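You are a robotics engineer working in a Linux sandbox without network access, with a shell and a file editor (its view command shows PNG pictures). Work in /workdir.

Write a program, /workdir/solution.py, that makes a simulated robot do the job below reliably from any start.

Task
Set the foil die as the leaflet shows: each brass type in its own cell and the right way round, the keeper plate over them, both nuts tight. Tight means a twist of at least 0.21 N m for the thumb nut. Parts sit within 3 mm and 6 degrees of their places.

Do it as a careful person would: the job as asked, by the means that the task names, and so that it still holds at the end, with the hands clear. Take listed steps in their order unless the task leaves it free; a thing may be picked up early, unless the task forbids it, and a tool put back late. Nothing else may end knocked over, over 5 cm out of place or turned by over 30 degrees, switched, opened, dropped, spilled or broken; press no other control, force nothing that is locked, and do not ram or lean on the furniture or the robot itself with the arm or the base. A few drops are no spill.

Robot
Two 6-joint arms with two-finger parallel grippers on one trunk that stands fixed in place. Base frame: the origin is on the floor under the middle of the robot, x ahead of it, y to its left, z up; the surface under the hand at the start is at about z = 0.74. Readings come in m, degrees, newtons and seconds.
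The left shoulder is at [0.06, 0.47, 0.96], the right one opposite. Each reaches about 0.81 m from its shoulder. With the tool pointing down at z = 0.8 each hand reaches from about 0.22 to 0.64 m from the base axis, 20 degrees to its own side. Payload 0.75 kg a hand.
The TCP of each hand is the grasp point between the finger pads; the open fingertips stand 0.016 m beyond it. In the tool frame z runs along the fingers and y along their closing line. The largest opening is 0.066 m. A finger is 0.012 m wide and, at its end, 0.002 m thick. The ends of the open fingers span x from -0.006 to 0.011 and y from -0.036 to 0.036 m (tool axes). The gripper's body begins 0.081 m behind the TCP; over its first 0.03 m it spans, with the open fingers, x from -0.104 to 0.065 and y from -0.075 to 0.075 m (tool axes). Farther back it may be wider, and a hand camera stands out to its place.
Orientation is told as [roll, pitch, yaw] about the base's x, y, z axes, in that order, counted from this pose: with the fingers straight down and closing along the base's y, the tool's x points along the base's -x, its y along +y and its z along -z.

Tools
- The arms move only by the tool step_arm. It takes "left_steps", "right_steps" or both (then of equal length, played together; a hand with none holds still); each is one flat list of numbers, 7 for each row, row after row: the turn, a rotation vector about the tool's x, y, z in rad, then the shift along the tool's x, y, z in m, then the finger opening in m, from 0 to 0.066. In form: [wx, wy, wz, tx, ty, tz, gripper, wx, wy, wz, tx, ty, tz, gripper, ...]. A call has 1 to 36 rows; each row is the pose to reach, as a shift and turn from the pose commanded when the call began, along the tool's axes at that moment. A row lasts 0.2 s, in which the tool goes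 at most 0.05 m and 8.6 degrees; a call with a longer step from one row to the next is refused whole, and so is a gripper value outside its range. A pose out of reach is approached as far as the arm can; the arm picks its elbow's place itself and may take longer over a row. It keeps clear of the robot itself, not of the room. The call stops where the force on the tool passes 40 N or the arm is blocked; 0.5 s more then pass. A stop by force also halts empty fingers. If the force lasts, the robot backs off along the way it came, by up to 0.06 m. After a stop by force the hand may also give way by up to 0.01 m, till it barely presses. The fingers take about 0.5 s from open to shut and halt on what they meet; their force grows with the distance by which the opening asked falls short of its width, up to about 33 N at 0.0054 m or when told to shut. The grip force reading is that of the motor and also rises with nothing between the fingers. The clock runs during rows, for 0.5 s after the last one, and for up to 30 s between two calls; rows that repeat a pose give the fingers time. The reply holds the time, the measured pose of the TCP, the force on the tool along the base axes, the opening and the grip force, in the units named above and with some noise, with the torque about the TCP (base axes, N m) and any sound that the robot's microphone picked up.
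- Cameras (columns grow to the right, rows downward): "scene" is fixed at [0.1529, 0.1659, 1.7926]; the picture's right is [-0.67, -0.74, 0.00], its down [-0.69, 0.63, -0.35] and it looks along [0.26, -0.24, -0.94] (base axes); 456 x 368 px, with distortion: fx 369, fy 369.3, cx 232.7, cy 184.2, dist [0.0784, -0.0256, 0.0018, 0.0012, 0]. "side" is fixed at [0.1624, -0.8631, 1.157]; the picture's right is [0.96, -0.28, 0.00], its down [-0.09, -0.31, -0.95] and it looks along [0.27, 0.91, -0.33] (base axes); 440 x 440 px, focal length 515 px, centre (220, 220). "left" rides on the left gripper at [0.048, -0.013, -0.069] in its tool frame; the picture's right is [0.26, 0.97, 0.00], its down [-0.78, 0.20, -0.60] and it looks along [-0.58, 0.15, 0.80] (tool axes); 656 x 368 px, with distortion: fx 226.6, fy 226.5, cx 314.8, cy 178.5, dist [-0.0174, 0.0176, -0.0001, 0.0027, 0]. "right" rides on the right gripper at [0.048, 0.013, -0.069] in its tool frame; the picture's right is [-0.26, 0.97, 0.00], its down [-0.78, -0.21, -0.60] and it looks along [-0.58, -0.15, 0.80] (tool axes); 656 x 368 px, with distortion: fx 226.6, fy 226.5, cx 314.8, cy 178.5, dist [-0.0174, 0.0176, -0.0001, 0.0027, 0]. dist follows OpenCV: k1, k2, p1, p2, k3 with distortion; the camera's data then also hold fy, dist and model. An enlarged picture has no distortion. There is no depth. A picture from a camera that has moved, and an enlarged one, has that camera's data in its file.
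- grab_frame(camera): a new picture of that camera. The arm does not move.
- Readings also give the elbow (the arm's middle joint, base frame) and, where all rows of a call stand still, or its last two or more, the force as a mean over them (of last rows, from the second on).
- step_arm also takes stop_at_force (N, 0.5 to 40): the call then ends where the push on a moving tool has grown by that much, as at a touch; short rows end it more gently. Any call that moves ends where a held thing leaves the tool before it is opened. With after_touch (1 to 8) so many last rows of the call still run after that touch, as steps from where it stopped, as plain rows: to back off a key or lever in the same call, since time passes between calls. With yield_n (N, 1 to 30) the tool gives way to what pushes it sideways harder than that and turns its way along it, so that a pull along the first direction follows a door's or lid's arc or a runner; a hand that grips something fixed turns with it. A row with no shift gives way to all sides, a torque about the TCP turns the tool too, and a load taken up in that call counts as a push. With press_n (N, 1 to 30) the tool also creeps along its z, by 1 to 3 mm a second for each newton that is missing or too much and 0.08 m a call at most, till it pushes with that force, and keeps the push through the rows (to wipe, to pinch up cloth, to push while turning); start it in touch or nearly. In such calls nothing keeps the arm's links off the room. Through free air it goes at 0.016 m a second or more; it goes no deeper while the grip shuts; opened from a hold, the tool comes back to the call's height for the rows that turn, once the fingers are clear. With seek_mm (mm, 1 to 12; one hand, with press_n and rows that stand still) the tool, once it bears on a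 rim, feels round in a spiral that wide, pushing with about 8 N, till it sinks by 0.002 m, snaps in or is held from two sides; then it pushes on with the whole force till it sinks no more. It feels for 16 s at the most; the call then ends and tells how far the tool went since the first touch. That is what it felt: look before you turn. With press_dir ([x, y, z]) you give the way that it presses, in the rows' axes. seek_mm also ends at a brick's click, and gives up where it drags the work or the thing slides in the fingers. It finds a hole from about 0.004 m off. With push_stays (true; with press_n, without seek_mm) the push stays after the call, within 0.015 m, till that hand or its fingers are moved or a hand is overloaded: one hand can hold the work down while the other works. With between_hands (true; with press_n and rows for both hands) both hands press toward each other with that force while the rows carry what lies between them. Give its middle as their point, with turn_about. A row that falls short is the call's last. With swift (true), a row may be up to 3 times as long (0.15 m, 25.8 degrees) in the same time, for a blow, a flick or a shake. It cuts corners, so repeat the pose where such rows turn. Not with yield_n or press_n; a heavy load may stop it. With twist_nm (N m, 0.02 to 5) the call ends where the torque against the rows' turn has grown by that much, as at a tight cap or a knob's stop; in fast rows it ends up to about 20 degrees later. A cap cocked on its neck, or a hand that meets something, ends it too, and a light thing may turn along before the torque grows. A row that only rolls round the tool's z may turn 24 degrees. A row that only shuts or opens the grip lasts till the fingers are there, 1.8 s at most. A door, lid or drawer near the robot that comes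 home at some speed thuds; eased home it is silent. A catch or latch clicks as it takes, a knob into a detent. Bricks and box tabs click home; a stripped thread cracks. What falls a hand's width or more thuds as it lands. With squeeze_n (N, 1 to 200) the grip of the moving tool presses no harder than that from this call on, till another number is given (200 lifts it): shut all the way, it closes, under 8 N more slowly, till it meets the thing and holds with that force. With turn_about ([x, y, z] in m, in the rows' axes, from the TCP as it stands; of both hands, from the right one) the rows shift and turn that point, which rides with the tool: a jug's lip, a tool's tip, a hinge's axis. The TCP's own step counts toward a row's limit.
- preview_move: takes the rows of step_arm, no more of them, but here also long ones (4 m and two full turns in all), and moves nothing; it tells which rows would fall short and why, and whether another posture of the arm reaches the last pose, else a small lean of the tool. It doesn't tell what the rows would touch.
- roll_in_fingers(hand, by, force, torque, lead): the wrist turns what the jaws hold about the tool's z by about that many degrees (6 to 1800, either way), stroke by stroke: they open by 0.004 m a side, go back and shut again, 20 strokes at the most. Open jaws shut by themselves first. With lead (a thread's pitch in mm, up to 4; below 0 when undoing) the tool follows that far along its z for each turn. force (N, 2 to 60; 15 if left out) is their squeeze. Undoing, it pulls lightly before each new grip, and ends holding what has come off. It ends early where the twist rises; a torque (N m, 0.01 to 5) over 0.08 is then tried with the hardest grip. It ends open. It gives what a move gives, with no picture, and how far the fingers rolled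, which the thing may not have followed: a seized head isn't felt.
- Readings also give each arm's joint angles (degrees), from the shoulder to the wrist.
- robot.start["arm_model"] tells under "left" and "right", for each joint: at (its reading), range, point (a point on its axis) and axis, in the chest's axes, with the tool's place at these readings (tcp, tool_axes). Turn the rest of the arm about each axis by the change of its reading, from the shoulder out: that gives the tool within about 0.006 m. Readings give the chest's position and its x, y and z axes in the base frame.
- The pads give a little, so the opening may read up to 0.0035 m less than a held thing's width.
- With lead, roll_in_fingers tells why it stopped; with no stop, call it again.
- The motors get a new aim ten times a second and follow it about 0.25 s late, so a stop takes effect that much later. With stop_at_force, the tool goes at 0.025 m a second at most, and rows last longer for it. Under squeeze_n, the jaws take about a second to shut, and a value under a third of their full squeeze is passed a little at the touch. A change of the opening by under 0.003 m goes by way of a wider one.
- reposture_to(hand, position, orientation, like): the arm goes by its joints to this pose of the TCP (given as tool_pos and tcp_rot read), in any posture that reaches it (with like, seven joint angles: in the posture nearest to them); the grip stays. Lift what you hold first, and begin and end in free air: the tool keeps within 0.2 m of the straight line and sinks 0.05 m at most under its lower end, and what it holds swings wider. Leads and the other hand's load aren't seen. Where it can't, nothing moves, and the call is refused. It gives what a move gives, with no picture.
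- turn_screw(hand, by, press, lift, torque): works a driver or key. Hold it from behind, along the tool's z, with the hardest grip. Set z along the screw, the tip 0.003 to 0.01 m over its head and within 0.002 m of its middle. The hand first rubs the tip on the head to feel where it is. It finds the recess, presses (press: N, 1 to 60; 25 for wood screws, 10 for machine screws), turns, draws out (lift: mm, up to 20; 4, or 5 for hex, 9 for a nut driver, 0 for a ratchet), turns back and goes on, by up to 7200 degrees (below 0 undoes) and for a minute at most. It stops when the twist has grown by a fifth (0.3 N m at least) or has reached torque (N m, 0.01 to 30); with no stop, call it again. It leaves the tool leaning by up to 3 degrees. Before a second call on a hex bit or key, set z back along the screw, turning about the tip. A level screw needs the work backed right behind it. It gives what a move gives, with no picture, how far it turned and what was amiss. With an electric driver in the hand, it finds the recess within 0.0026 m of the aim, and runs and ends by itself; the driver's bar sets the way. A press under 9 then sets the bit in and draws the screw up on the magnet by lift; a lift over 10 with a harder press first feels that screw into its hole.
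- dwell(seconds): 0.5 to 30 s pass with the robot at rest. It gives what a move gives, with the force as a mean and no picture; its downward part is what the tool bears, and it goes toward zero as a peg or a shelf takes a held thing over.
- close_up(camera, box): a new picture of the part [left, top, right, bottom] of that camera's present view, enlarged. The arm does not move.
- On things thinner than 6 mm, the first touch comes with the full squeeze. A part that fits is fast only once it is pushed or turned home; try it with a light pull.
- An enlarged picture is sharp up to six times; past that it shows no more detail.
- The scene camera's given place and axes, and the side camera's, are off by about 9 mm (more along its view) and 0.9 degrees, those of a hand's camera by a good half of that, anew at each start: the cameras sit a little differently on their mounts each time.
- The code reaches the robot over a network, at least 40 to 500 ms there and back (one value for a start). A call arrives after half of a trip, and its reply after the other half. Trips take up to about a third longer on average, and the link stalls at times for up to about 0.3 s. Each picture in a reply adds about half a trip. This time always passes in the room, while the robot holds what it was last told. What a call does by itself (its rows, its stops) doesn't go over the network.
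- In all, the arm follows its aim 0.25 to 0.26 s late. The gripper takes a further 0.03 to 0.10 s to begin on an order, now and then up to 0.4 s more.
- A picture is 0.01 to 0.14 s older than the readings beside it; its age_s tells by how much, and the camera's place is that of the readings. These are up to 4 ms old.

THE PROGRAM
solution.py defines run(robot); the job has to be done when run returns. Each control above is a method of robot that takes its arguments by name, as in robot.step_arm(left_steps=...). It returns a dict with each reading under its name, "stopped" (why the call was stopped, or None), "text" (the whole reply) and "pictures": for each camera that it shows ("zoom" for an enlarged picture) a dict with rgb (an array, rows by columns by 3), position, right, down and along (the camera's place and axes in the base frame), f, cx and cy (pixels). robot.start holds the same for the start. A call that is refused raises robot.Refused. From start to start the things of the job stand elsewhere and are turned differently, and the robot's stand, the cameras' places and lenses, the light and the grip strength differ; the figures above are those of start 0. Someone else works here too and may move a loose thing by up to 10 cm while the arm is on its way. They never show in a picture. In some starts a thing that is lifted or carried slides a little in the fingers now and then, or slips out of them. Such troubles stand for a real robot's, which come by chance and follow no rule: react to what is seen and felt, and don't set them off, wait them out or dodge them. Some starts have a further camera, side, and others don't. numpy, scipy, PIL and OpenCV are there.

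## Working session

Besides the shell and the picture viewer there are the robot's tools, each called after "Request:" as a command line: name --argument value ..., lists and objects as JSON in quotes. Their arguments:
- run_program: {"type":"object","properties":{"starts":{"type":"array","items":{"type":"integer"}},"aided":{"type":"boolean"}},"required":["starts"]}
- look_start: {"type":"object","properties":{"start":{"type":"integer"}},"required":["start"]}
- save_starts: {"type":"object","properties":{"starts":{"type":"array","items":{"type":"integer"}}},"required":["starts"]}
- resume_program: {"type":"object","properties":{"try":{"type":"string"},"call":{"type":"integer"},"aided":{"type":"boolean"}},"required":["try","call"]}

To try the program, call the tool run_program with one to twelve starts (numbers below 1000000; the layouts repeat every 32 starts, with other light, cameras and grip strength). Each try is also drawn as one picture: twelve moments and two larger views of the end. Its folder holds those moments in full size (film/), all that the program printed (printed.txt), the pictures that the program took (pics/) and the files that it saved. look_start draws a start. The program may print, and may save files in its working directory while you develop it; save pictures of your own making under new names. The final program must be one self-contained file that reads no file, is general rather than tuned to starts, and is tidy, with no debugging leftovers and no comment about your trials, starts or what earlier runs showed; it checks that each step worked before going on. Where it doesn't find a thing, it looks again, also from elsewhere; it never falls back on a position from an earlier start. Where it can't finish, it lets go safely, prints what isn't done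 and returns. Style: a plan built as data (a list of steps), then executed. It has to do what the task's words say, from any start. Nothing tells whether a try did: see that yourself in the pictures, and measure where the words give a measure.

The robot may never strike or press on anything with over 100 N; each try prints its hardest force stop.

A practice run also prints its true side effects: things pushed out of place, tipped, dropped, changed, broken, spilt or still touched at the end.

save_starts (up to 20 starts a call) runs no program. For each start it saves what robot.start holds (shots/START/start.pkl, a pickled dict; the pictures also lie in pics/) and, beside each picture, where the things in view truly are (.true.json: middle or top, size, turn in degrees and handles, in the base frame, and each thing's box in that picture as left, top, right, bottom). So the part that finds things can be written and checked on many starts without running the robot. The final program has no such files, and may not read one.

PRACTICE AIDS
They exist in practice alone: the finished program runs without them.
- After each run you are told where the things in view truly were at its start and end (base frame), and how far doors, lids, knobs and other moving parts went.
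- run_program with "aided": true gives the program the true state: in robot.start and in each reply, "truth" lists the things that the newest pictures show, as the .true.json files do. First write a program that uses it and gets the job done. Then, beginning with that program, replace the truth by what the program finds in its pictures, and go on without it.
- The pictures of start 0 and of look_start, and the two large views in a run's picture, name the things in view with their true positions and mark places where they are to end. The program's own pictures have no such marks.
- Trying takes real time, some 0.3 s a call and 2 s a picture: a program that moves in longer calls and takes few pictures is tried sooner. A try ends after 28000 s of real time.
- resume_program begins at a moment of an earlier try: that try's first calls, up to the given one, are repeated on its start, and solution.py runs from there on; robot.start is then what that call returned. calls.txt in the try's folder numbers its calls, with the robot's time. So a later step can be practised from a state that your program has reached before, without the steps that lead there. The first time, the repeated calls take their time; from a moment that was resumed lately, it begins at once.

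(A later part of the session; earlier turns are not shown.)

```bash
cd /workdir && cat src/30_view.py src/40_die.py src/45_type.py src/47_keeper_nut.py
```

```text
# ---------------------------------------------------------------- pictures

CHANNELS = {"grey": (0.34, 0.33, 0.33), "red": (1, 0, 0), "blue": (0, 0, 1), "warm": (0.7, 0.5, -1.2)}


class View:
    """A picture without distortion, and its camera's pose."""

    def __init__(self, picture, pose):
        self.rgb, self.pose = picture["rgb"], pose
        self.f, self.centre = picture["f"], np.array([picture["cx"], picture["cy"]])
        self.size = np.array(self.rgb.shape[1::-1])
        self.hidden = np.zeros(self.rgb.shape[:2], np.uint8)
        self.channels = {}

    def pixels(self, points):
        p = carry(inv(self.pose), points)
        return self.f * p[..., :2] / np.maximum(p[..., 2:], 0.002) + self.centre

    def on_level(self, pixels, z):
        """Where these pixels' rays meet the height z."""
        flat_rays = (np.asarray(pixels, float) - self.centre) / self.f
        rays = np.concatenate([flat_rays, np.ones_like(flat_rays[..., :1])], -1) @ self.pose[:3, :3].T
        return self.pose[:3, 3] + rays * (z - self.pose[2, 3]) / np.minimum(rays[..., 2:], -1e-3)

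    def box_round(self, points, margin):
        if points is None:
            return [0, 0, *self.size.tolist()]
        points = np.reshape(points, (-1, 1, 3)) + box_corners([-margin] * 3, [margin] * 3)
        u = np.clip(self.pixels(points.reshape(-1, 3)), 0, self.size)
        half = self.size / 2 * np.clip((np.ptp(u, axis=0) / self.size).max(), 1 / 6, 1)
        middle = np.clip((u.min(0) + u.max(0)) / 2, half, self.size - half)
        return np.clip([middle - half, middle + half], 0, self.size).ravel().tolist()

    def hull(self, points, into):
        u = np.clip(self.pixels(points), -5000, 5000)
        return cv2.fillConvexPoly(into, cv2.convexHull(np.round(u).astype(np.int32)), 1)

    def hide(self, points):
        """Marks what lies behind a convex body as unseen."""
        self.hull(points, self.hidden)

    def sees(self, pixels, hidden=None, rim=3):
        u = np.round(pixels).astype(int)
        inside = ((u >= rim) & (u < self.size - rim)).all(-1)
        u = np.clip(u, 0, self.size - 1)
        return inside & ((self.hidden if hidden is None else hidden)[u[..., 1], u[..., 0]] == 0)

    def channel(self, name, blur=0.8):
        if (name, blur) not in self.channels:
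            self.channels[name, blur] = cv2.GaussianBlur(self.rgb @ np.float32(CHANNELS[name]), (0, 0), blur)
        return self.channels[name, blur]

    def distance(self, pose):
        return max(norm(pose[:3, 3] - self.pose[:3, 3]), 0.02)

    def reaches(self, pose, first):
        """Search widths in pixels for a fit that begins `first` metres off."""
        return np.geomspace(max(2.5, first * self.f / self.distance(pose)), 2, 4).round()

    def plan(self, channel, pose, half, cell, border=0):
        """The picture redrawn on the plane of `pose`; columns go along its x, rows along its y."""
        k = np.array([[self.f, 0, self.centre[0]], [0, self.f, self.centre[1]], [0, 0, 1]])
        count = 2 * np.round(np.array(half) / cell).astype(int) + 1
        grid = np.array([[cell, 0, -cell * (count[0] // 2)], [0, cell, -cell * (count[1] // 2)], [0, 0, 1]])
        shrink = self.f * cell / self.distance(pose)
        image = self.channel(channel, max(0.8, round(0.4 * shrink)))
        return cv2.warpPerspective(image, k @ (inv(self.pose) @ pose)[:3][:, [0, 1, 3]] @ grid, tuple(count.tolist()),
                                   flags=cv2.WARP_INVERSE_MAP | cv2.INTER_LINEAR, borderValue=border)


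def edge(a, b, bright, step, trim=0.0):
    """Points along a line, each with the line's direction and the side on which the picture is brighter."""
    a, b = np.array(a, float), np.array(b, float)
    length = norm(b - a)
    count = max(1, int((length - 2 * trim) / step))
    along = trim + (np.arange(count) + 0.5) / count * (length - 2 * trim)
    return np.column_stack([a + np.outer(along, b - a) / length, np.tile(np.r_[(b - a) / length, bright], (count, 1))])


def outline(corners, z, sign, step, trim=0.0):
    """The edges of a level, anticlockwise polygon; sign 1 where it is brighter outside."""
    corners = np.array(corners, float)
    return np.vstack([edge([*a, z], [*b, z], sign * np.array([b[1] - a[1], a[0] - b[0], 0]) / norm(b - a), step, trim)
                      for a, b in zip(corners, np.roll(corners, -1, 0))])


def rectangle(x, y, half_x, half_y):
    return np.array([[x - half_x, y - half_y], [x + half_x, y - half_y], [x + half_x, y + half_y],
                     [x - half_x, y + half_y]])


def ring(x, y, z, radius, sign, count=24):
    c, s = np.cos(np.arange(count) * 2 * np.pi / count), np.sin(np.arange(count) * 2 * np.pi / count)
    return np.column_stack([x + radius * c, y + radius * s, z + 0 * c, -s, c, 0 * c, sign * c, sign * s, 0 * c])


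def find_edges(view, pose, edges, channel, reach, hidden=None):
    """Looks across each model edge for a step in the picture.

    Gives the model points for which one was found, its pixels and normals, and how many points were in sight.
    """
    u = view.pixels(carry(pose, edges[:, :3]))
    sight = view.sees(u, hidden)
    edges, u = edges[sight], u[sight]
    if not len(edges):
        return edges[:, :3], u, u, 0
    along, bright = (view.pixels(carry(pose, edges[:, :3] + edges[:, k:k + 3] * 1e-4)) - u for k in (3, 6))
    along /= norm(along, axis=1)[:, None] + 1e-12
    normal = along[:, ::-1] * (-1, 1)
    normal *= np.sign((normal * bright).sum(1))[:, None]
    offsets = np.arange(-reach - 1.5, reach + 1.51, 0.5)
    profile = 0
    for aside in (-1.5, 0, 1.5):
        at = np.float32(u[:, None] + normal[:, None] * offsets[:, None] + along[:, None] * aside)
        profile += cv2.remap(view.channel(channel), at, None, cv2.INTER_LINEAR, borderMode=cv2.BORDER_REPLICATE) / 3
    slope, offsets = profile[:, 4:] - profile[:, :-4], offsets[2:-2]
    k = np.clip(np.argmax(slope * np.exp(-0.5 * (offsets / reach) ** 2), 1), 1, len(offsets) - 2)
    a, b, c = (slope[np.arange(len(k)), k + d] for d in (-1, 0, 1))
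    offset = offsets[k] + 0.25 * np.clip((a - c) / np.minimum(a - 2 * b + c, -1e-6), -2, 2)
    good = (b > 5) & (b >= a) & (b >= c)
    return edges[good, :3], (u + normal * offset[:, None])[good], normal[good], len(edges)


class Fit:
    """A body's pose fitted to edges in pictures.

    `model(view, pose)` lists (edges, channel, hidden); `spread` is the doubt of the first guess in the body's
    axes, in m and rad; `reaches` are the search widths in pixels, round after round.
    """

    def __init__(self, views, guess, model, spread, reaches=(8, 5, 3, 2)):
        prior = np.diag(1 / np.square(spread))
        self.pose, self.count, self.share, self.weight = guess, 0, 0.0, prior
        for reach in reaches:
            found = [(view, *find_edges(view, self.pose, edges, channel, reach, hidden))
                     for view in views for edges, channel, hidden in model(view, self.pose)]
            if sum(len(f[1]) for f in found) < 8:
                self.count, self.share = 0, 0.0
                return
            for _ in range(4):
                r, jac = (np.concatenate(part) for part in zip(*(self.linearise(*f[:4]) for f in found)))
                w = 1 / (1 + (r / (0.3 * reach)) ** 2) / max(0.4 * reach, 1.2) ** 2
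                self.weight = jac.T @ (jac * w[:, None]) + prior
                pull = jac.T @ (w * r) + prior @ to_twist(inv(guess) @ self.pose)
                self.pose = self.pose @ from_twist(-np.linalg.solve(self.weight, pull))
            self.count = int((abs(r) < 1).sum())
            self.share = self.count / sum(f[4] for f in found)

    def linearise(self, view, points, pixels, normals):
        m = inv(view.pose) @ self.pose
        p = carry(m, points)
        ray = p[:, :2] / p[:, 2:]
        slope = np.column_stack([normals, -(normals * ray).sum(1)]) * view.f / p[:, 2:] @ m[:3, :3]
        return ((view.f * ray + view.centre - pixels) * normals).sum(1), np.hstack([slope, np.cross(points, slope)])


def spread(across, up, tilt, yaw):
    """A pose's doubt from mm and degrees."""
    return np.array([across * MM, across * MM, up * MM, tilt * DEG, tilt * DEG, yaw * DEG])


def best_match(plan, template, cell):
    """A template's best score on a plan, and its offset there from the middle."""
    scores = cv2.matchTemplate(plan, template, cv2.TM_CCOEFF_NORMED)
    _, best, _, at = cv2.minMaxLoc(scores)
    return best, (np.array(at) - np.array(scores.shape[::-1]) // 2) * cell


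def match_turned(view, channel, pose, half, cell, template, yaws, scales=(1,), border=0):
    """Slides a template over a plane at several turns and scales; gives (score, pose) for each, best first."""
    results = []
    for yaw in yaws:
        for scale in scales:
            plane = pose @ turn(2, yaw)
            plane[:3, 3] += (pose[:3, 3] - view.pose[:3, 3]) * (1 / scale - 1)
            score, offset = best_match(view.plan(channel, plane, half, cell, border), template, cell)
            results.append((score, plane @ shift(*offset)))
    return sorted(results, key=lambda result: -result[0])


def drawing(half, cell, ground, shapes):
    """A template: polygons, each with its brightness, on a plain ground."""
    count = 2 * np.round(np.array(half) / cell).astype(int) + 1
    image = np.full(count[::-1] * 4, ground, np.float32)
    for corners, value in shapes:
        at = (np.array(corners) / cell + count / 2) * 4 - 0.5
        cv2.fillPoly(image, [np.round(at * 16).astype(np.int32)], value, shift=4)
    return cv2.resize(image, tuple(count.tolist()), interpolation=cv2.INTER_AREA)


# ---------------------------------------------------------------- the die
# Its frame: the middle of its top face, x away from the robot, y to the left.

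DIE_HALF, DIE_HEIGHT = (0.06, 0.14), 0.0174
CELL_HALF, CELL_PITCH, CELL_DEPTH = (0.0156, 0.00864), 0.02012, 0.0074
CELLS = ([(0.031, (3.5 - k) * CELL_PITCH) for k in range(8)] + [(-0.031, (2 - k) * CELL_PITCH) for k in range(5)])
STUDS, STUD_HEIGHT = [(0, 0.121), (0, -0.121)], 0.02
DIE_BOXES = ([((-DIE_HALF[0], -DIE_HALF[1], -DIE_HEIGHT), (*DIE_HALF, 0)), ((-0.05, -0.165, -0.02), (0.05, 0.165, -0.01))]
             + [((x - 0.004, y - 0.004, 0), (x + 0.004, y + 0.004, STUD_HEIGHT)) for x, y in STUDS])
DIE_CORNERS = box_corners((-DIE_HALF[0], -DIE_HALF[1], 0), (*DIE_HALF, 0))
DIE_RIM = outline(rectangle(0, 0, *DIE_HALF), 0, -1, 0.005)
CELL_RIMS = [outline(rectangle(*cell, *CELL_HALF), 0, 1, 0.003, 0.001) for cell in CELLS]


def die_template(cell):
    return drawing(np.add(DIE_HALF, 0.015), cell, 0,
                   [(rectangle(0, 0, *DIE_HALF), 1)] + [(rectangle(*c, *CELL_HALF), 0.3) for c in CELLS])


def die_model(filled=()):
    edges = np.vstack([DIE_RIM] + [rim for k, rim in enumerate(CELL_RIMS) if k not in filled])
    return lambda view, pose: [(edges, "grey", None)]


def search_die(view, guess, room, yaws, scales):
    """The empty die's best fit, from a rough guess."""
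    cell = 0.002
    starts = match_turned(view, "red", guess, np.add(DIE_HALF, room), cell, die_template(cell),
                          yaws, scales, border=50)
    fits = [Fit([view], pose @ shift(y=aside), die_model(), spread(30, 30, 10, 10), (10, 7, 5, 3, 2))
            for _, pose in starts[:3] for aside in (0, -CELL_PITCH, CELL_PITCH)]
    return max(fits, key=lambda fit: fit.count)


# ---------------------------------------------------------------- the types
# A type's frame: the middle of its sole, x toward the head of its glyph, z up.

FOOT = ((-0.015, -0.008, 0), (0.015, 0.008, 0.007))
BODY = ((-0.011, -0.008, 0), (0.011, 0.008, 0.025))
FACE = 0.0265
TYPE_CORNERS = np.vstack([box_corners(*FOOT), box_corners(*BODY)])

# Outlines of the glyphs as cast (mirrored), in tenths of a mm; a slash begins a hole.
GLYPH_OUTLINES = {
    "A": "91,-18 91,18 -91,69 -91,38 -46,26 -46,-26 -91,-38 -91,-69 / 58,0 -15,-18 -15,18",
    "B": "91,15 87,34 79,46 69,55 58,59 33,59 19,54 11,46 5,38 -2,53 -13,63 -27,68 -47,69 -59,66 -68,62 -80,50 "
         "-88,34 -91,17 -91,-69 91,-69 / -62,-36 -62,13 -60,22 -52,31 -39,35 -32,35 -23,32 -16,25 -11,11 -12,-36 / "
         "18,-36 18,11 23,19 28,24 34,26 49,25 55,22 60,16 62,8 62,-36",
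    "C": "-67,-51 -52,-60 -24,-68 25,-68 43,-64 56,-59 76,-44 89,-19 92,-8 90,20 85,36 76,49 63,60 47,67 41,67 "
         "32,41 46,34 52,27 58,18 61,10 61,-3 57,-16 44,-28 27,-35 8,-38 -18,-37 -31,-34 -43,-28 -52,-20 -60,-6 "
         "-61,9 -54,25 -45,34 -28,41 -39,68 -44,69 -61,61 -73,51 -82,40 -89,25 -92,13 -90,-13 -84,-30 -77,-41",
    "I": "91,-20 91,20 -91,20 -91,-20",
    "K": "91,-37 11,-37 91,27 91,65 15,4 -91,70 -91,32 -10,-19 -26,-37 -91,-37 -91,-69 91,-69",
    "M": "91,-30 -37,0 91,30 91,69 -91,69 -91,43 44,43 -91,11 -91,-11 44,-43 -91,-43 -91,-69 91,-69",
    "N": "91,-69 91,-29 -43,38 91,38 91,69 -91,69 -91,29 42,-38 -91,-38 -91,-69",
    "R": "91,-69 91,20 87,34 82,44 73,53 59,60 50,62 30,62 21,61 2,53 -5,48 -14,31 -91,70 -91,33 -24,0 -24,-36 "
         "-91,-36 -91,-69 / 10,14 13,20 17,25 29,30 41,30 49,27 58,17 61,9 61,-36 9,-36",
    "S": "-76,-52 -70,-58 -51,-68 -44,-69 -36,-37 -47,-32 -56,-24 -62,-12 -63,11 -60,20 -54,30 -47,35 -36,36 "
         "-27,32 -19,21 -4,-33 2,-44 10,-53 20,-58 33,-62 54,-61 66,-56 79,-46 85,-36 91,-11 91,16 85,40 76,52 "
         "63,61 49,64 41,33 52,28 59,20 64,7 64,-7 61,-16 56,-23 50,-28 41,-28 33,-26 27,-20 9,40 1,53 -5,59 "
         "-18,67 -27,69 -45,69 -61,65 -77,53 -85,41 -88,30 -91,15 -91,-18 -85,-38",
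    "o": "-24,-51 -10,-54 9,-54 31,-48 38,-43 47,-34 52,-24 56,-9 56,8 52,26 40,43 28,50 14,54 -10,54 -20,52 "
         "-34,46 -47,33 -54,19 -56,9 -56,-10 -49,-30 -45,-36 -35,-45 / -35,4 -30,15 -22,21 -6,24 4,25 24,20 31,15 "
         "35,5 35,-3 32,-12 24,-20 13,-23 -11,-24 -21,-21 -31,-14 -35,-7",
    "8": "-72,-54 -62,-59 -52,-63 -32,-64 -21,-61 -11,-55 -4,-48 4,-33 10,-43 18,-52 34,-58 47,-60 63,-56 70,-52 "
         "80,-43 86,-33 90,-19 92,9 85,33 73,50 63,56 53,58 32,58 18,51 11,44 6,34 -2,45 -14,57 -23,61 -42,64 "
         "-61,60 -73,52 -82,42 -88,28 -91,17 -90,-19 -82,-42 / -62,-16 -65,-10 -65,7 -62,16 -53,24 -40,26 -20,23 "
         "-14,17 -10,9 -9,-8 -12,-16 -19,-22 -26,-26 -45,-26 -52,-24 / 20,-13 17,-6 17,6 22,16 25,19 32,22 54,20 "
         "58,18 64,11 66,4 66,-5 61,-16 58,-19 48,-23 36,-23 25,-18",
    "diamond": "92,0 0,70 -92,0 0,-70 / -35,0 0,26 35,0 0,-26",
}
GLYPHS = {name: [np.array([point.split(",") for point in loop.split()], float) / 1e4 for loop in text.split("/")]
          for name, text in GLYPH_OUTLINES.items()}
GLYPH_EDGES = {name: np.vstack([outline(loop, FACE, -1, 0.001) for loop in loops]) for name, loops in GLYPHS.items()}
# The leaflet's setting, cell by cell: the far row from left to right, then the near row.
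SETTING = ["K", "S", "A", "C", "M", "I", "R", "B", "diamond", "8", "o", "N", "diamond"]
EITHER_WAY_ROUND = ("I", "N", "o", "diamond")


def box_silhouette(low, high, eye, step):
    """The edges of a box that stand against the background as seen from `eye`."""
    sides, middle, edges = np.array([low, high]), np.add(low, high) / 2, []
    facing = np.array([eye < sides[0], eye > sides[1]])
    for axis, m, n in itertools.product(range(3), (0, 1), (0, 1)):
        i, j = (axis + 1) % 3, (axis + 2) % 3
        if facing[m, i] != facing[n, j]:
            ends = sides.copy()
            ends[:, i], ends[:, j] = sides[m, i], sides[n, j]
            edges.append(edge(*ends, middle - ends.mean(0), step, 0.0007))
    return np.vstack(edges)


def beside(view, pose, edges, corners):
    """Those edge points that lie off a convex body in the picture."""
    hull = cv2.convexHull(np.float32(view.pixels(carry(pose, corners))))
    points = view.pixels(carry(pose, edges[:, :3] - 0.03 * edges[:, 6:]))
    return edges[[cv2.pointPolygonTest(hull, u, False) < 0 for u in points.tolist()]]


def type_silhouette(view, pose):
    eye = (inv(pose) @ view.pose)[:3, 3]
    return np.vstack([beside(view, pose, box_silhouette(*box, eye, 0.0012), box_corners(*other))
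                      for box, other in ((FOOT, BODY), (BODY, FOOT))])


def type_model(glyph):
    def model(view, pose):
        face_shows = (inv(pose) @ view.pose)[2, 3] > FACE + 0.015
        return [(type_silhouette(view, pose), "warm", None)] + [(GLYPH_EDGES[glyph], "red", None)] * int(face_shows)
    return model


@functools.lru_cache(None)
def glyph_template(glyph, cell):
    return drawing((0.01, 0.0072), cell, 0, [(loop, float(k == 0)) for k, loop in enumerate(GLYPHS[glyph])])


def glyph_likeness(view, pose, glyph):
    """How well the picture shows this glyph on a type at this pose; 1 at best."""
    cell = 0.00025
    face = view.plan("red", pose @ shift(z=FACE), (0.01, 0.0072), cell)
    return float(cv2.matchTemplate(face, glyph_template(glyph, cell), cv2.TM_CCOEFF_NORMED)[0, 0])


def read_type(view, guess, room, glyphs=tuple(GLYPHS), yaws=np.arange(0, 360, 10) * DEG, doubt=spread(3, 1.5, 0.5, 8)):
    """The type within `room` of a guessed pose: its likeness, glyph and fit."""
    cell, matches = 0.0006, []
    for yaw in yaws:
        face = guess @ turn(2, yaw) @ shift(z=FACE)
        plan = view.plan("red", face, np.add((0.01, 0.0072), room), cell)
        for glyph in glyphs:
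            score, offset = best_match(plan, glyph_template(glyph, cell), cell)
            matches.append((score, glyph, face @ shift(*offset, -FACE)))
    matches.sort(key=lambda match: -match[0])
    results, tried = [], []
    for score, glyph, pose in matches:
        if len(tried) == 4 or score < matches[0][0] - 0.2:
            break
        if not any(glyph == other and pose[:3, 0] @ ahead > 0.8 for other, ahead in tried):
            tried.append((glyph, pose[:3, 0]))
            fit = Fit([view], pose, type_model(glyph), doubt, view.reaches(pose, 0.0012))
            results.append((glyph_likeness(view, fit.pose, glyph), glyph, fit))
    return max(results, key=lambda result: result[0])


# ---------------------------------------------------------------- the keeper and the nuts
# The keeper's frame: the middle of its top face, x toward the long window. A nut's: the middle of its sole.

KEEPER_HALF, KEEPER_THICKNESS, RAIL_HEIGHT = (0.054, 0.138), 0.0035, 0.014
WINDOWS = [rectangle(0.031, 0, 0.0124, 0.0795), rectangle(-0.031, 0, 0.0124, 0.0497)]
PLATE = ((-KEEPER_HALF[0], -KEEPER_HALF[1], -KEEPER_THICKNESS), (*KEEPER_HALF, 0))
HANDLE = ((-0.007, -0.016, 0), (0.007, 0.016, 0.01))
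NUT_RADIUS, NUT_HEIGHT = 0.014, 0.02
NUT = ((-0.0125, -0.0125, 0), (0.0125, 0.0125, NUT_HEIGHT))
NUT_EDGES = np.vstack([ring(0, 0, NUT_HEIGHT, 0.01293, -1, 48), ring(0, 0, NUT_HEIGHT, 0.0045, 1)])


def keeper_model(view, pose):
    """The plate's outline and windows: the lower edge of each wall that faces the camera, else the upper one."""
    eye, edges = (inv(pose) @ view.pose)[:3, 3], []
    for corners, sign in ((rectangle(0, 0, *KEEPER_HALF), 1), (WINDOWS[0], -1), (WINDOWS[1], -1)):
        rim = outline(corners, 0, sign, 0.004, 0.003)
        rim[:, 2] -= KEEPER_THICKNESS * (((eye - rim[:, :3]) * rim[:, 6:]).sum(1) > 0)
        edges.append(rim)
    return [(np.vstack(edges), "blue", None)]


def search_keeper(view, guess, room, yaws):
    cell = 0.002
    template = drawing(np.add(KEEPER_HALF, 0.01), cell, 1,
                       [(rectangle(0, 0, *KEEPER_HALF), 0)] + [(window, 0.7) for window in WINDOWS])
    starts = match_turned(view, "blue", guess, np.add(KEEPER_HALF, room) + 0.01, cell, template, yaws, border=100)
    return max((Fit([view], pose, keeper_model, spread(5, 2, 0.5, 3), view.reaches(pose, 0.005))
                for _, pose in starts[:3]), key=lambda fit: fit.count)


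def read_nut(view, guess, room, doubt=spread(3, 1.5, 0.5, 0.1)):
    """The nut within `room` of a guessed pose: its likeness and fit."""
    cell = 0.0005
    template = drawing((0.016, 0.016), cell, 0, [(NUT_EDGES[:48, :2], 1), (NUT_EDGES[48:, :2], 0)])
    score, face = match_turned(view, "red", guess @ shift(z=NUT_HEIGHT), np.add((0.016, 0.016), room), cell,
                               template, [0])[0]
    pose = face @ shift(z=-NUT_HEIGHT)
    return score, Fit([view], pose, lambda *_: [(NUT_EDGES, "red", None)], doubt, view.reaches(pose, 0.0015))
```

```bash
cd /workdir && cat src/50_calibration.py src/60_bench.py
```

```text
# ---------------------------------------------------------------- calibration

def finger_model(opening):
    """The fingertips' outline as the hand's camera sees it, in the tool frame."""
    y = opening / 2
    one = np.vstack([edge((0.009, y + 0.0016, 0.016), (0.0132, y + 0.0098, -0.004), (0.3, 1, 0.3), 0.0015, 0.001),
                     edge((-0.001, y, 0.016), (-0.0073, y + 0.00174, -0.004), (-0.5, -1, 0), 0.0015, 0.001),
                     edge((-0.001, y, 0.016), (0.009, y, 0.016), (0, -1, 0.5), 0.0008, 0.001)])
    edges = np.vstack([one, one * np.tile((1, -1, 1), 3)])
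    return lambda view, pose: [(edges, "blue", np.zeros_like(view.hidden))]


def calibrate_fingers(arm):
    """Finds where the fingertips truly are as seen from the hand's camera, against the mat."""
    view = arm.look(carry(arm.tool(), finger_points(OPEN)[:, :2].reshape(-1, 3)), 0.012)
    model = finger_model(arm.reading("opening"))
    steps = (-0.006, 0, 0.006)
    fits = [Fit([view], view.pose @ shift(x, y, z) @ inv(arm.told_mount), model, spread(10, 10, 0.5, 0.5),
                (24, 14, 8, 4, 2)) for x in steps for y in steps for z in steps]
    best = max(fits, key=lambda fit: fit.count)
    dbg('fingers', arm.side, best.count, best.share, to_twist(inv(view.pose) @ best.pose @ arm.told_mount) * 1000)
    if best.share < 0.6:
        raise Trouble(f"the {arm.side} fingertips are not seen")
    arm.tool_in_camera = inv(view.pose) @ best.pose


def fit_joints(arm, die, sightings):
    """Fits the arm's errors to sightings of the die; gives each sighting's misfit in standard deviations."""
    doubt = np.r_[spread(15, 8, 0.7, 1.5), np.array([2, 1.5, 1.5, 3, 3, 3]) * DEG, spread(6, 6, 0.6, 0.6)]

    def residual(errors):
        arm.set_errors(errors)
        misses = [scale @ to_twist(inv(die) @ arm.camera(q) @ seen) for q, seen, scale in sightings]
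        return np.r_[np.ravel(misses), errors / doubt]

    errors = least_squares(residual, arm.errors, 5, soft=3)
    return norm(residual(errors)[:-18].reshape(-1, 6), axis=1)


def sighting(arm, view, fit):
    doubt = inv(fit.weight) + np.diag(spread(0.4, 0.4, 0.15, 0.12) ** 2)
    return arm.q, inv(view.pose) @ fit.pose, np.linalg.cholesky(inv(doubt)).T


# ---------------------------------------------------------------- the bench

HOVER = 0.05
TABLE_MIDDLE, TABLE_HALF = (0.47, 0), (0.29, 0.62)
PLATFORM = ((-0.5, -1, 0), (0.175, 1, 0.85))


class Part:
    """A loose thing: the boxes that it fills, where it was last seen, and whether it is in its place."""

    def __init__(self, name, boxes):
        self.name, self.boxes = name, boxes
        self.pose, self.done = None, False
        self.points = np.array([point for low, high in boxes for point in itertools.product(
            *(np.linspace(a, b, int((b - a) / 0.025) + 2) for a, b in zip(low, high)))])


class Obstacles:
    """Boxes, each given with the pose of its body."""

    def __init__(self, bodies):
        boxes = [(pose, np.array(box)) for pose, boxes in bodies for box in boxes]
        self.inverses = inv(np.array([pose @ shift(*box.mean(0)) for pose, box in boxes]))
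        self.halves = np.array([(box[1] - box[0]) / 2 for _, box in boxes])

    def gap(self, points):
        """The least distance of these points from any box."""
        local = points @ self.inverses[:, :3, :3].transpose(0, 2, 1) + self.inverses[:, None, :3, 3]
        beyond = abs(local) - self.halves[:, None]
        return (norm(np.maximum(beyond, 0), axis=2) + np.minimum(beyond.max(2), 0)).min()


class Bench:
    """What is known of the bench, and the looks and free moves that all steps share."""

    def __init__(self, robot):
        self.robot = robot
        self.arms = [Arm(robot, side) for side in SIGN]
        self.scene = camera_pose(robot.start["pictures"]["scene"])
        self.die, self.fixed = None, [(np.eye(4), [PLATFORM, ((-1, -1, 0), (2, 1, TABLE))])]
        self.types = [Part(glyph, [FOOT, BODY, ((-0.009, -0.007, 0.02), (0.009, 0.007, FACE))]) for glyph in SETTING]
        self.nuts = [Part("nut", [NUT]) for _ in STUDS]
        self.keeper = Part("keeper", [PLATE, HANDLE])
        self.working, self.load, self.hold = None, None, None

    def lying(self, but=None):
        """The parts whose places are known and that no hand holds."""
        return [part for part in self.types + self.nuts + [self.keeper]
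                if part.pose is not None and part not in (but, self.load)]

    def obstacles(self, but=None):
        return Obstacles(self.fixed + [(part.pose, part.boxes) for part in self.lying(but)])

    def park(self, arm):
        q = arm.joints(shift(0.3, 0.58 * SIGN[arm.side], 0.95) @ leaning(0, 10 * DEG))
        if self.die is None:
            arm.reposture(q)
        else:
            self.travel(arm, q)
        self.working = None

    def travel(self, arm, q, hold=2):
        """Swings an arm to joint angles in an arc that clears everything; the other arm makes room first."""
        if self.working not in (None, arm):
            self.park(self.working)
        self.working = arm
        points, obstacles = hand_points(max(arm.opening, 0.02)), self.obstacles()
        if self.load:
            points = np.vstack([points, carry(inv(self.hold), self.load.points)])
        need = min(0.025, *(obstacles.gap(carry(arm.tool(end), points)) - 0.002 for end in (arm.q, q)))
        for rise in (0, 2, 4, 7, 11, 16, 23, 32):
            path = arm.arc(q, rise * DEG)
            if all(obstacles.gap(carry(arm.tool(way), points)) > need for way in path):
                return arm.follow(path, hold)
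        raise Trouble(f"no free way for the {arm.side} arm")

    def stands(self, arm, target, distances, room):
        """Viewpoints on a target that leave the open hand this much room."""
        obstacles = self.obstacles()
        return [(q, slant) for q, slant in arm.viewpoints(target, distances)
                if obstacles.gap(carry(arm.tool(q), hand_points(OPEN))) > room]

    def overlook(self, points=None, margin=0.0):
        """A picture from the scene camera, enlarged round these points."""
        box = View(self.robot.start["pictures"]["scene"], self.scene).box_round(points, margin)
        return View(self.robot.close_up(camera="scene", box=box)["pictures"]["zoom"], self.scene)

    def look_at(self, arm, part, margin):
        """A picture of a part from a hand's camera, with the parts before it marked as hiding."""
        view = arm.look(carry(part.pose, part.points), margin)
        for other in self.lying(part):
            if other is not self.keeper and view.distance(other.pose) < view.distance(part.pose):
                view.hide(carry(other.pose, other.points))
        return view

    def find_die(self):
        """Parks the arms and finds the die and the keeper from above; all places then count from this die."""
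        for arm in self.arms:
            self.park(arm)
        top, cell = TABLE + DIE_HEIGHT, 0.004
        for _ in range(3):
            rough = match_turned(self.overlook(), "red", flat(*TABLE_MIDDLE, top), (0.25, 0.45), cell,
                                 die_template(cell), np.arange(-20, 21, 4) * DEG, border=50)[0][1]
            view = self.overlook(carry(rough, DIE_CORNERS), 0.03)
            fit = search_die(view, rough, 0.03, np.arange(-4, 5, 2) * DEG, (1,))
            if fit.share > 0.5:
                break
        else:
            raise Trouble("the die is not found")
        self.die = flat(*view.on_level(view.pixels(fit.pose[:3, 3]), top), yaw_of(fit.pose))
        self.find_keeper()
        x, y = self.keeper.pose[:2, 3]
        leaflet = shift(x + 0.072, y, TABLE) @ turn(1, 24 * DEG)
        self.fixed += [(self.die, DIE_BOXES), (leaflet, [((0, -0.33, 0), (0.1, 0.33, 0.4))])]

    def find_keeper(self):
        guess = flat(*carry(self.die, (0.15, 0, 0))[:2], TABLE + RAIL_HEIGHT + KEEPER_THICKNESS)
        for room in (0.08, 0.16, 0.25):
            fit = search_keeper(self.overlook(guess[:3, 3], 0.1 + room), guess, room, np.arange(-40, 41, 4) * DEG)
            if fit.share > 0.5:
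                self.keeper.pose = fit.pose
                return
        raise Trouble("the keeper is not found")

    def calibrate(self, side):
        """Views the empty die from very different postures, and fits an arm's errors to what is seen."""
        arm = self.arms[list(SIGN).index(side)]
        calibrate_fingers(arm)
        stands = np.array([q for q, slant in self.stands(arm, self.die[:3, 3], (0.2, 0.28), 0.06) if slant < 52 * DEG])
        chosen = [stands[np.argmin(norm(stands - arm.q, axis=1))]]
        while len(chosen) < 10:
            apart = norm((stands[:, None] - chosen) * (3, 2, 2, 1, 1, 0.4), axis=2).min(1)
            chosen.append(stands[np.argmax(apart)])
        sightings = []
        while chosen:
            self.travel(arm, chosen.pop(int(np.argmin([abs(q - arm.q).sum() for q in chosen]))))
            view = arm.look(carry(self.die, DIE_CORNERS), 0.03 if len(sightings) < 3 else 0.008)
            fit = Fit([view], self.die, die_model(), spread(10, 10, 3, 3), (12, 8, 5, 3, 2))
            if fit.share < 0.6:
                fit = search_die(view, self.die, 0.07, np.arange(-12, 13, 3) * DEG, (0.92, 1, 1.08))
            dbg('die', side, fit.count, round(fit.share, 2), mmdeg(inv(self.die) @ fit.pose))
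            if fit.share > 0.6 and fit.count > 100:
                sightings.append(sighting(arm, view, fit))
                misfit = fit_joints(arm, self.die, sightings)
        if len(sightings) < 6:
            raise Trouble(f"the {side} camera does not find the die")
        dbg('misfit', misfit, arm.errors * np.repeat([1000, 1 / DEG, 1 / DEG, 1 / DEG, 1000, 1 / DEG], 3))

    def bright_spots(self, view):
        """Places on the open mat where something small stands out, the clearest first."""
        cell = 0.002
        red = view.plan("red", flat(*TABLE_MIDDLE, TABLE + 0.02), TABLE_HALF, cell, border=100)
        red = np.log(cv2.GaussianBlur(red, (0, 0), 3) + 5)
        lift = red - cv2.morphologyEx(red, cv2.MORPH_OPEN, np.ones((25, 25)))
        rows, columns = np.nonzero((lift == cv2.dilate(lift, np.ones((13, 13)))) & (lift > 0.15))
        order = np.argsort(-lift[rows, columns])
        spots = np.column_stack([columns, rows])[order] * cell - TABLE_HALF + TABLE_MIDDLE
        fixed = Obstacles(self.fixed[1:])
        return [spot for spot in spots if fixed.gap(np.array([[*spot, TABLE + 0.008]])) > 0.002]

    def survey(self):
        """Finds the loose types and nuts from above."""
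        if self.working:
            self.park(self.working)
        spots, found = self.bright_spots(self.overlook()), []
        while spots:
            view = self.overlook(np.array([*spots[0], TABLE]), 0.02)
            shown = [k == 0 or view.sees(view.pixels([*spot, TABLE + 0.02]), rim=0.03 * view.f / view.distance(self.die))
                     for k, spot in enumerate(spots)]
            for spot in itertools.compress(spots, shown):
                score, name, fit = read_type(view, flat(*spot, TABLE), 0.014)
                if score < 0.8:
                    name, (score, fit) = "nut", read_nut(view, flat(*spot, TABLE), 0.014)
                dbg('spot', spot * 1000, name, round(score, 2), round(fit.share, 2), fit.pose[:3, 3] * 1000)
                if score > 0.8 and all(norm(fit.pose[:3, 3] - pose[:3, 3]) > 0.012 for _, pose in found):
                    found.append((name, fit.pose))
            spots = [spot for spot, seen in zip(spots, shown) if not seen]
        for part in self.types + self.nuts:
            if not part.done:
                poses = [k for k, (name, _) in enumerate(found) if name == part.name]
                part.pose = found.pop(poses[0])[1] if poses else None
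```

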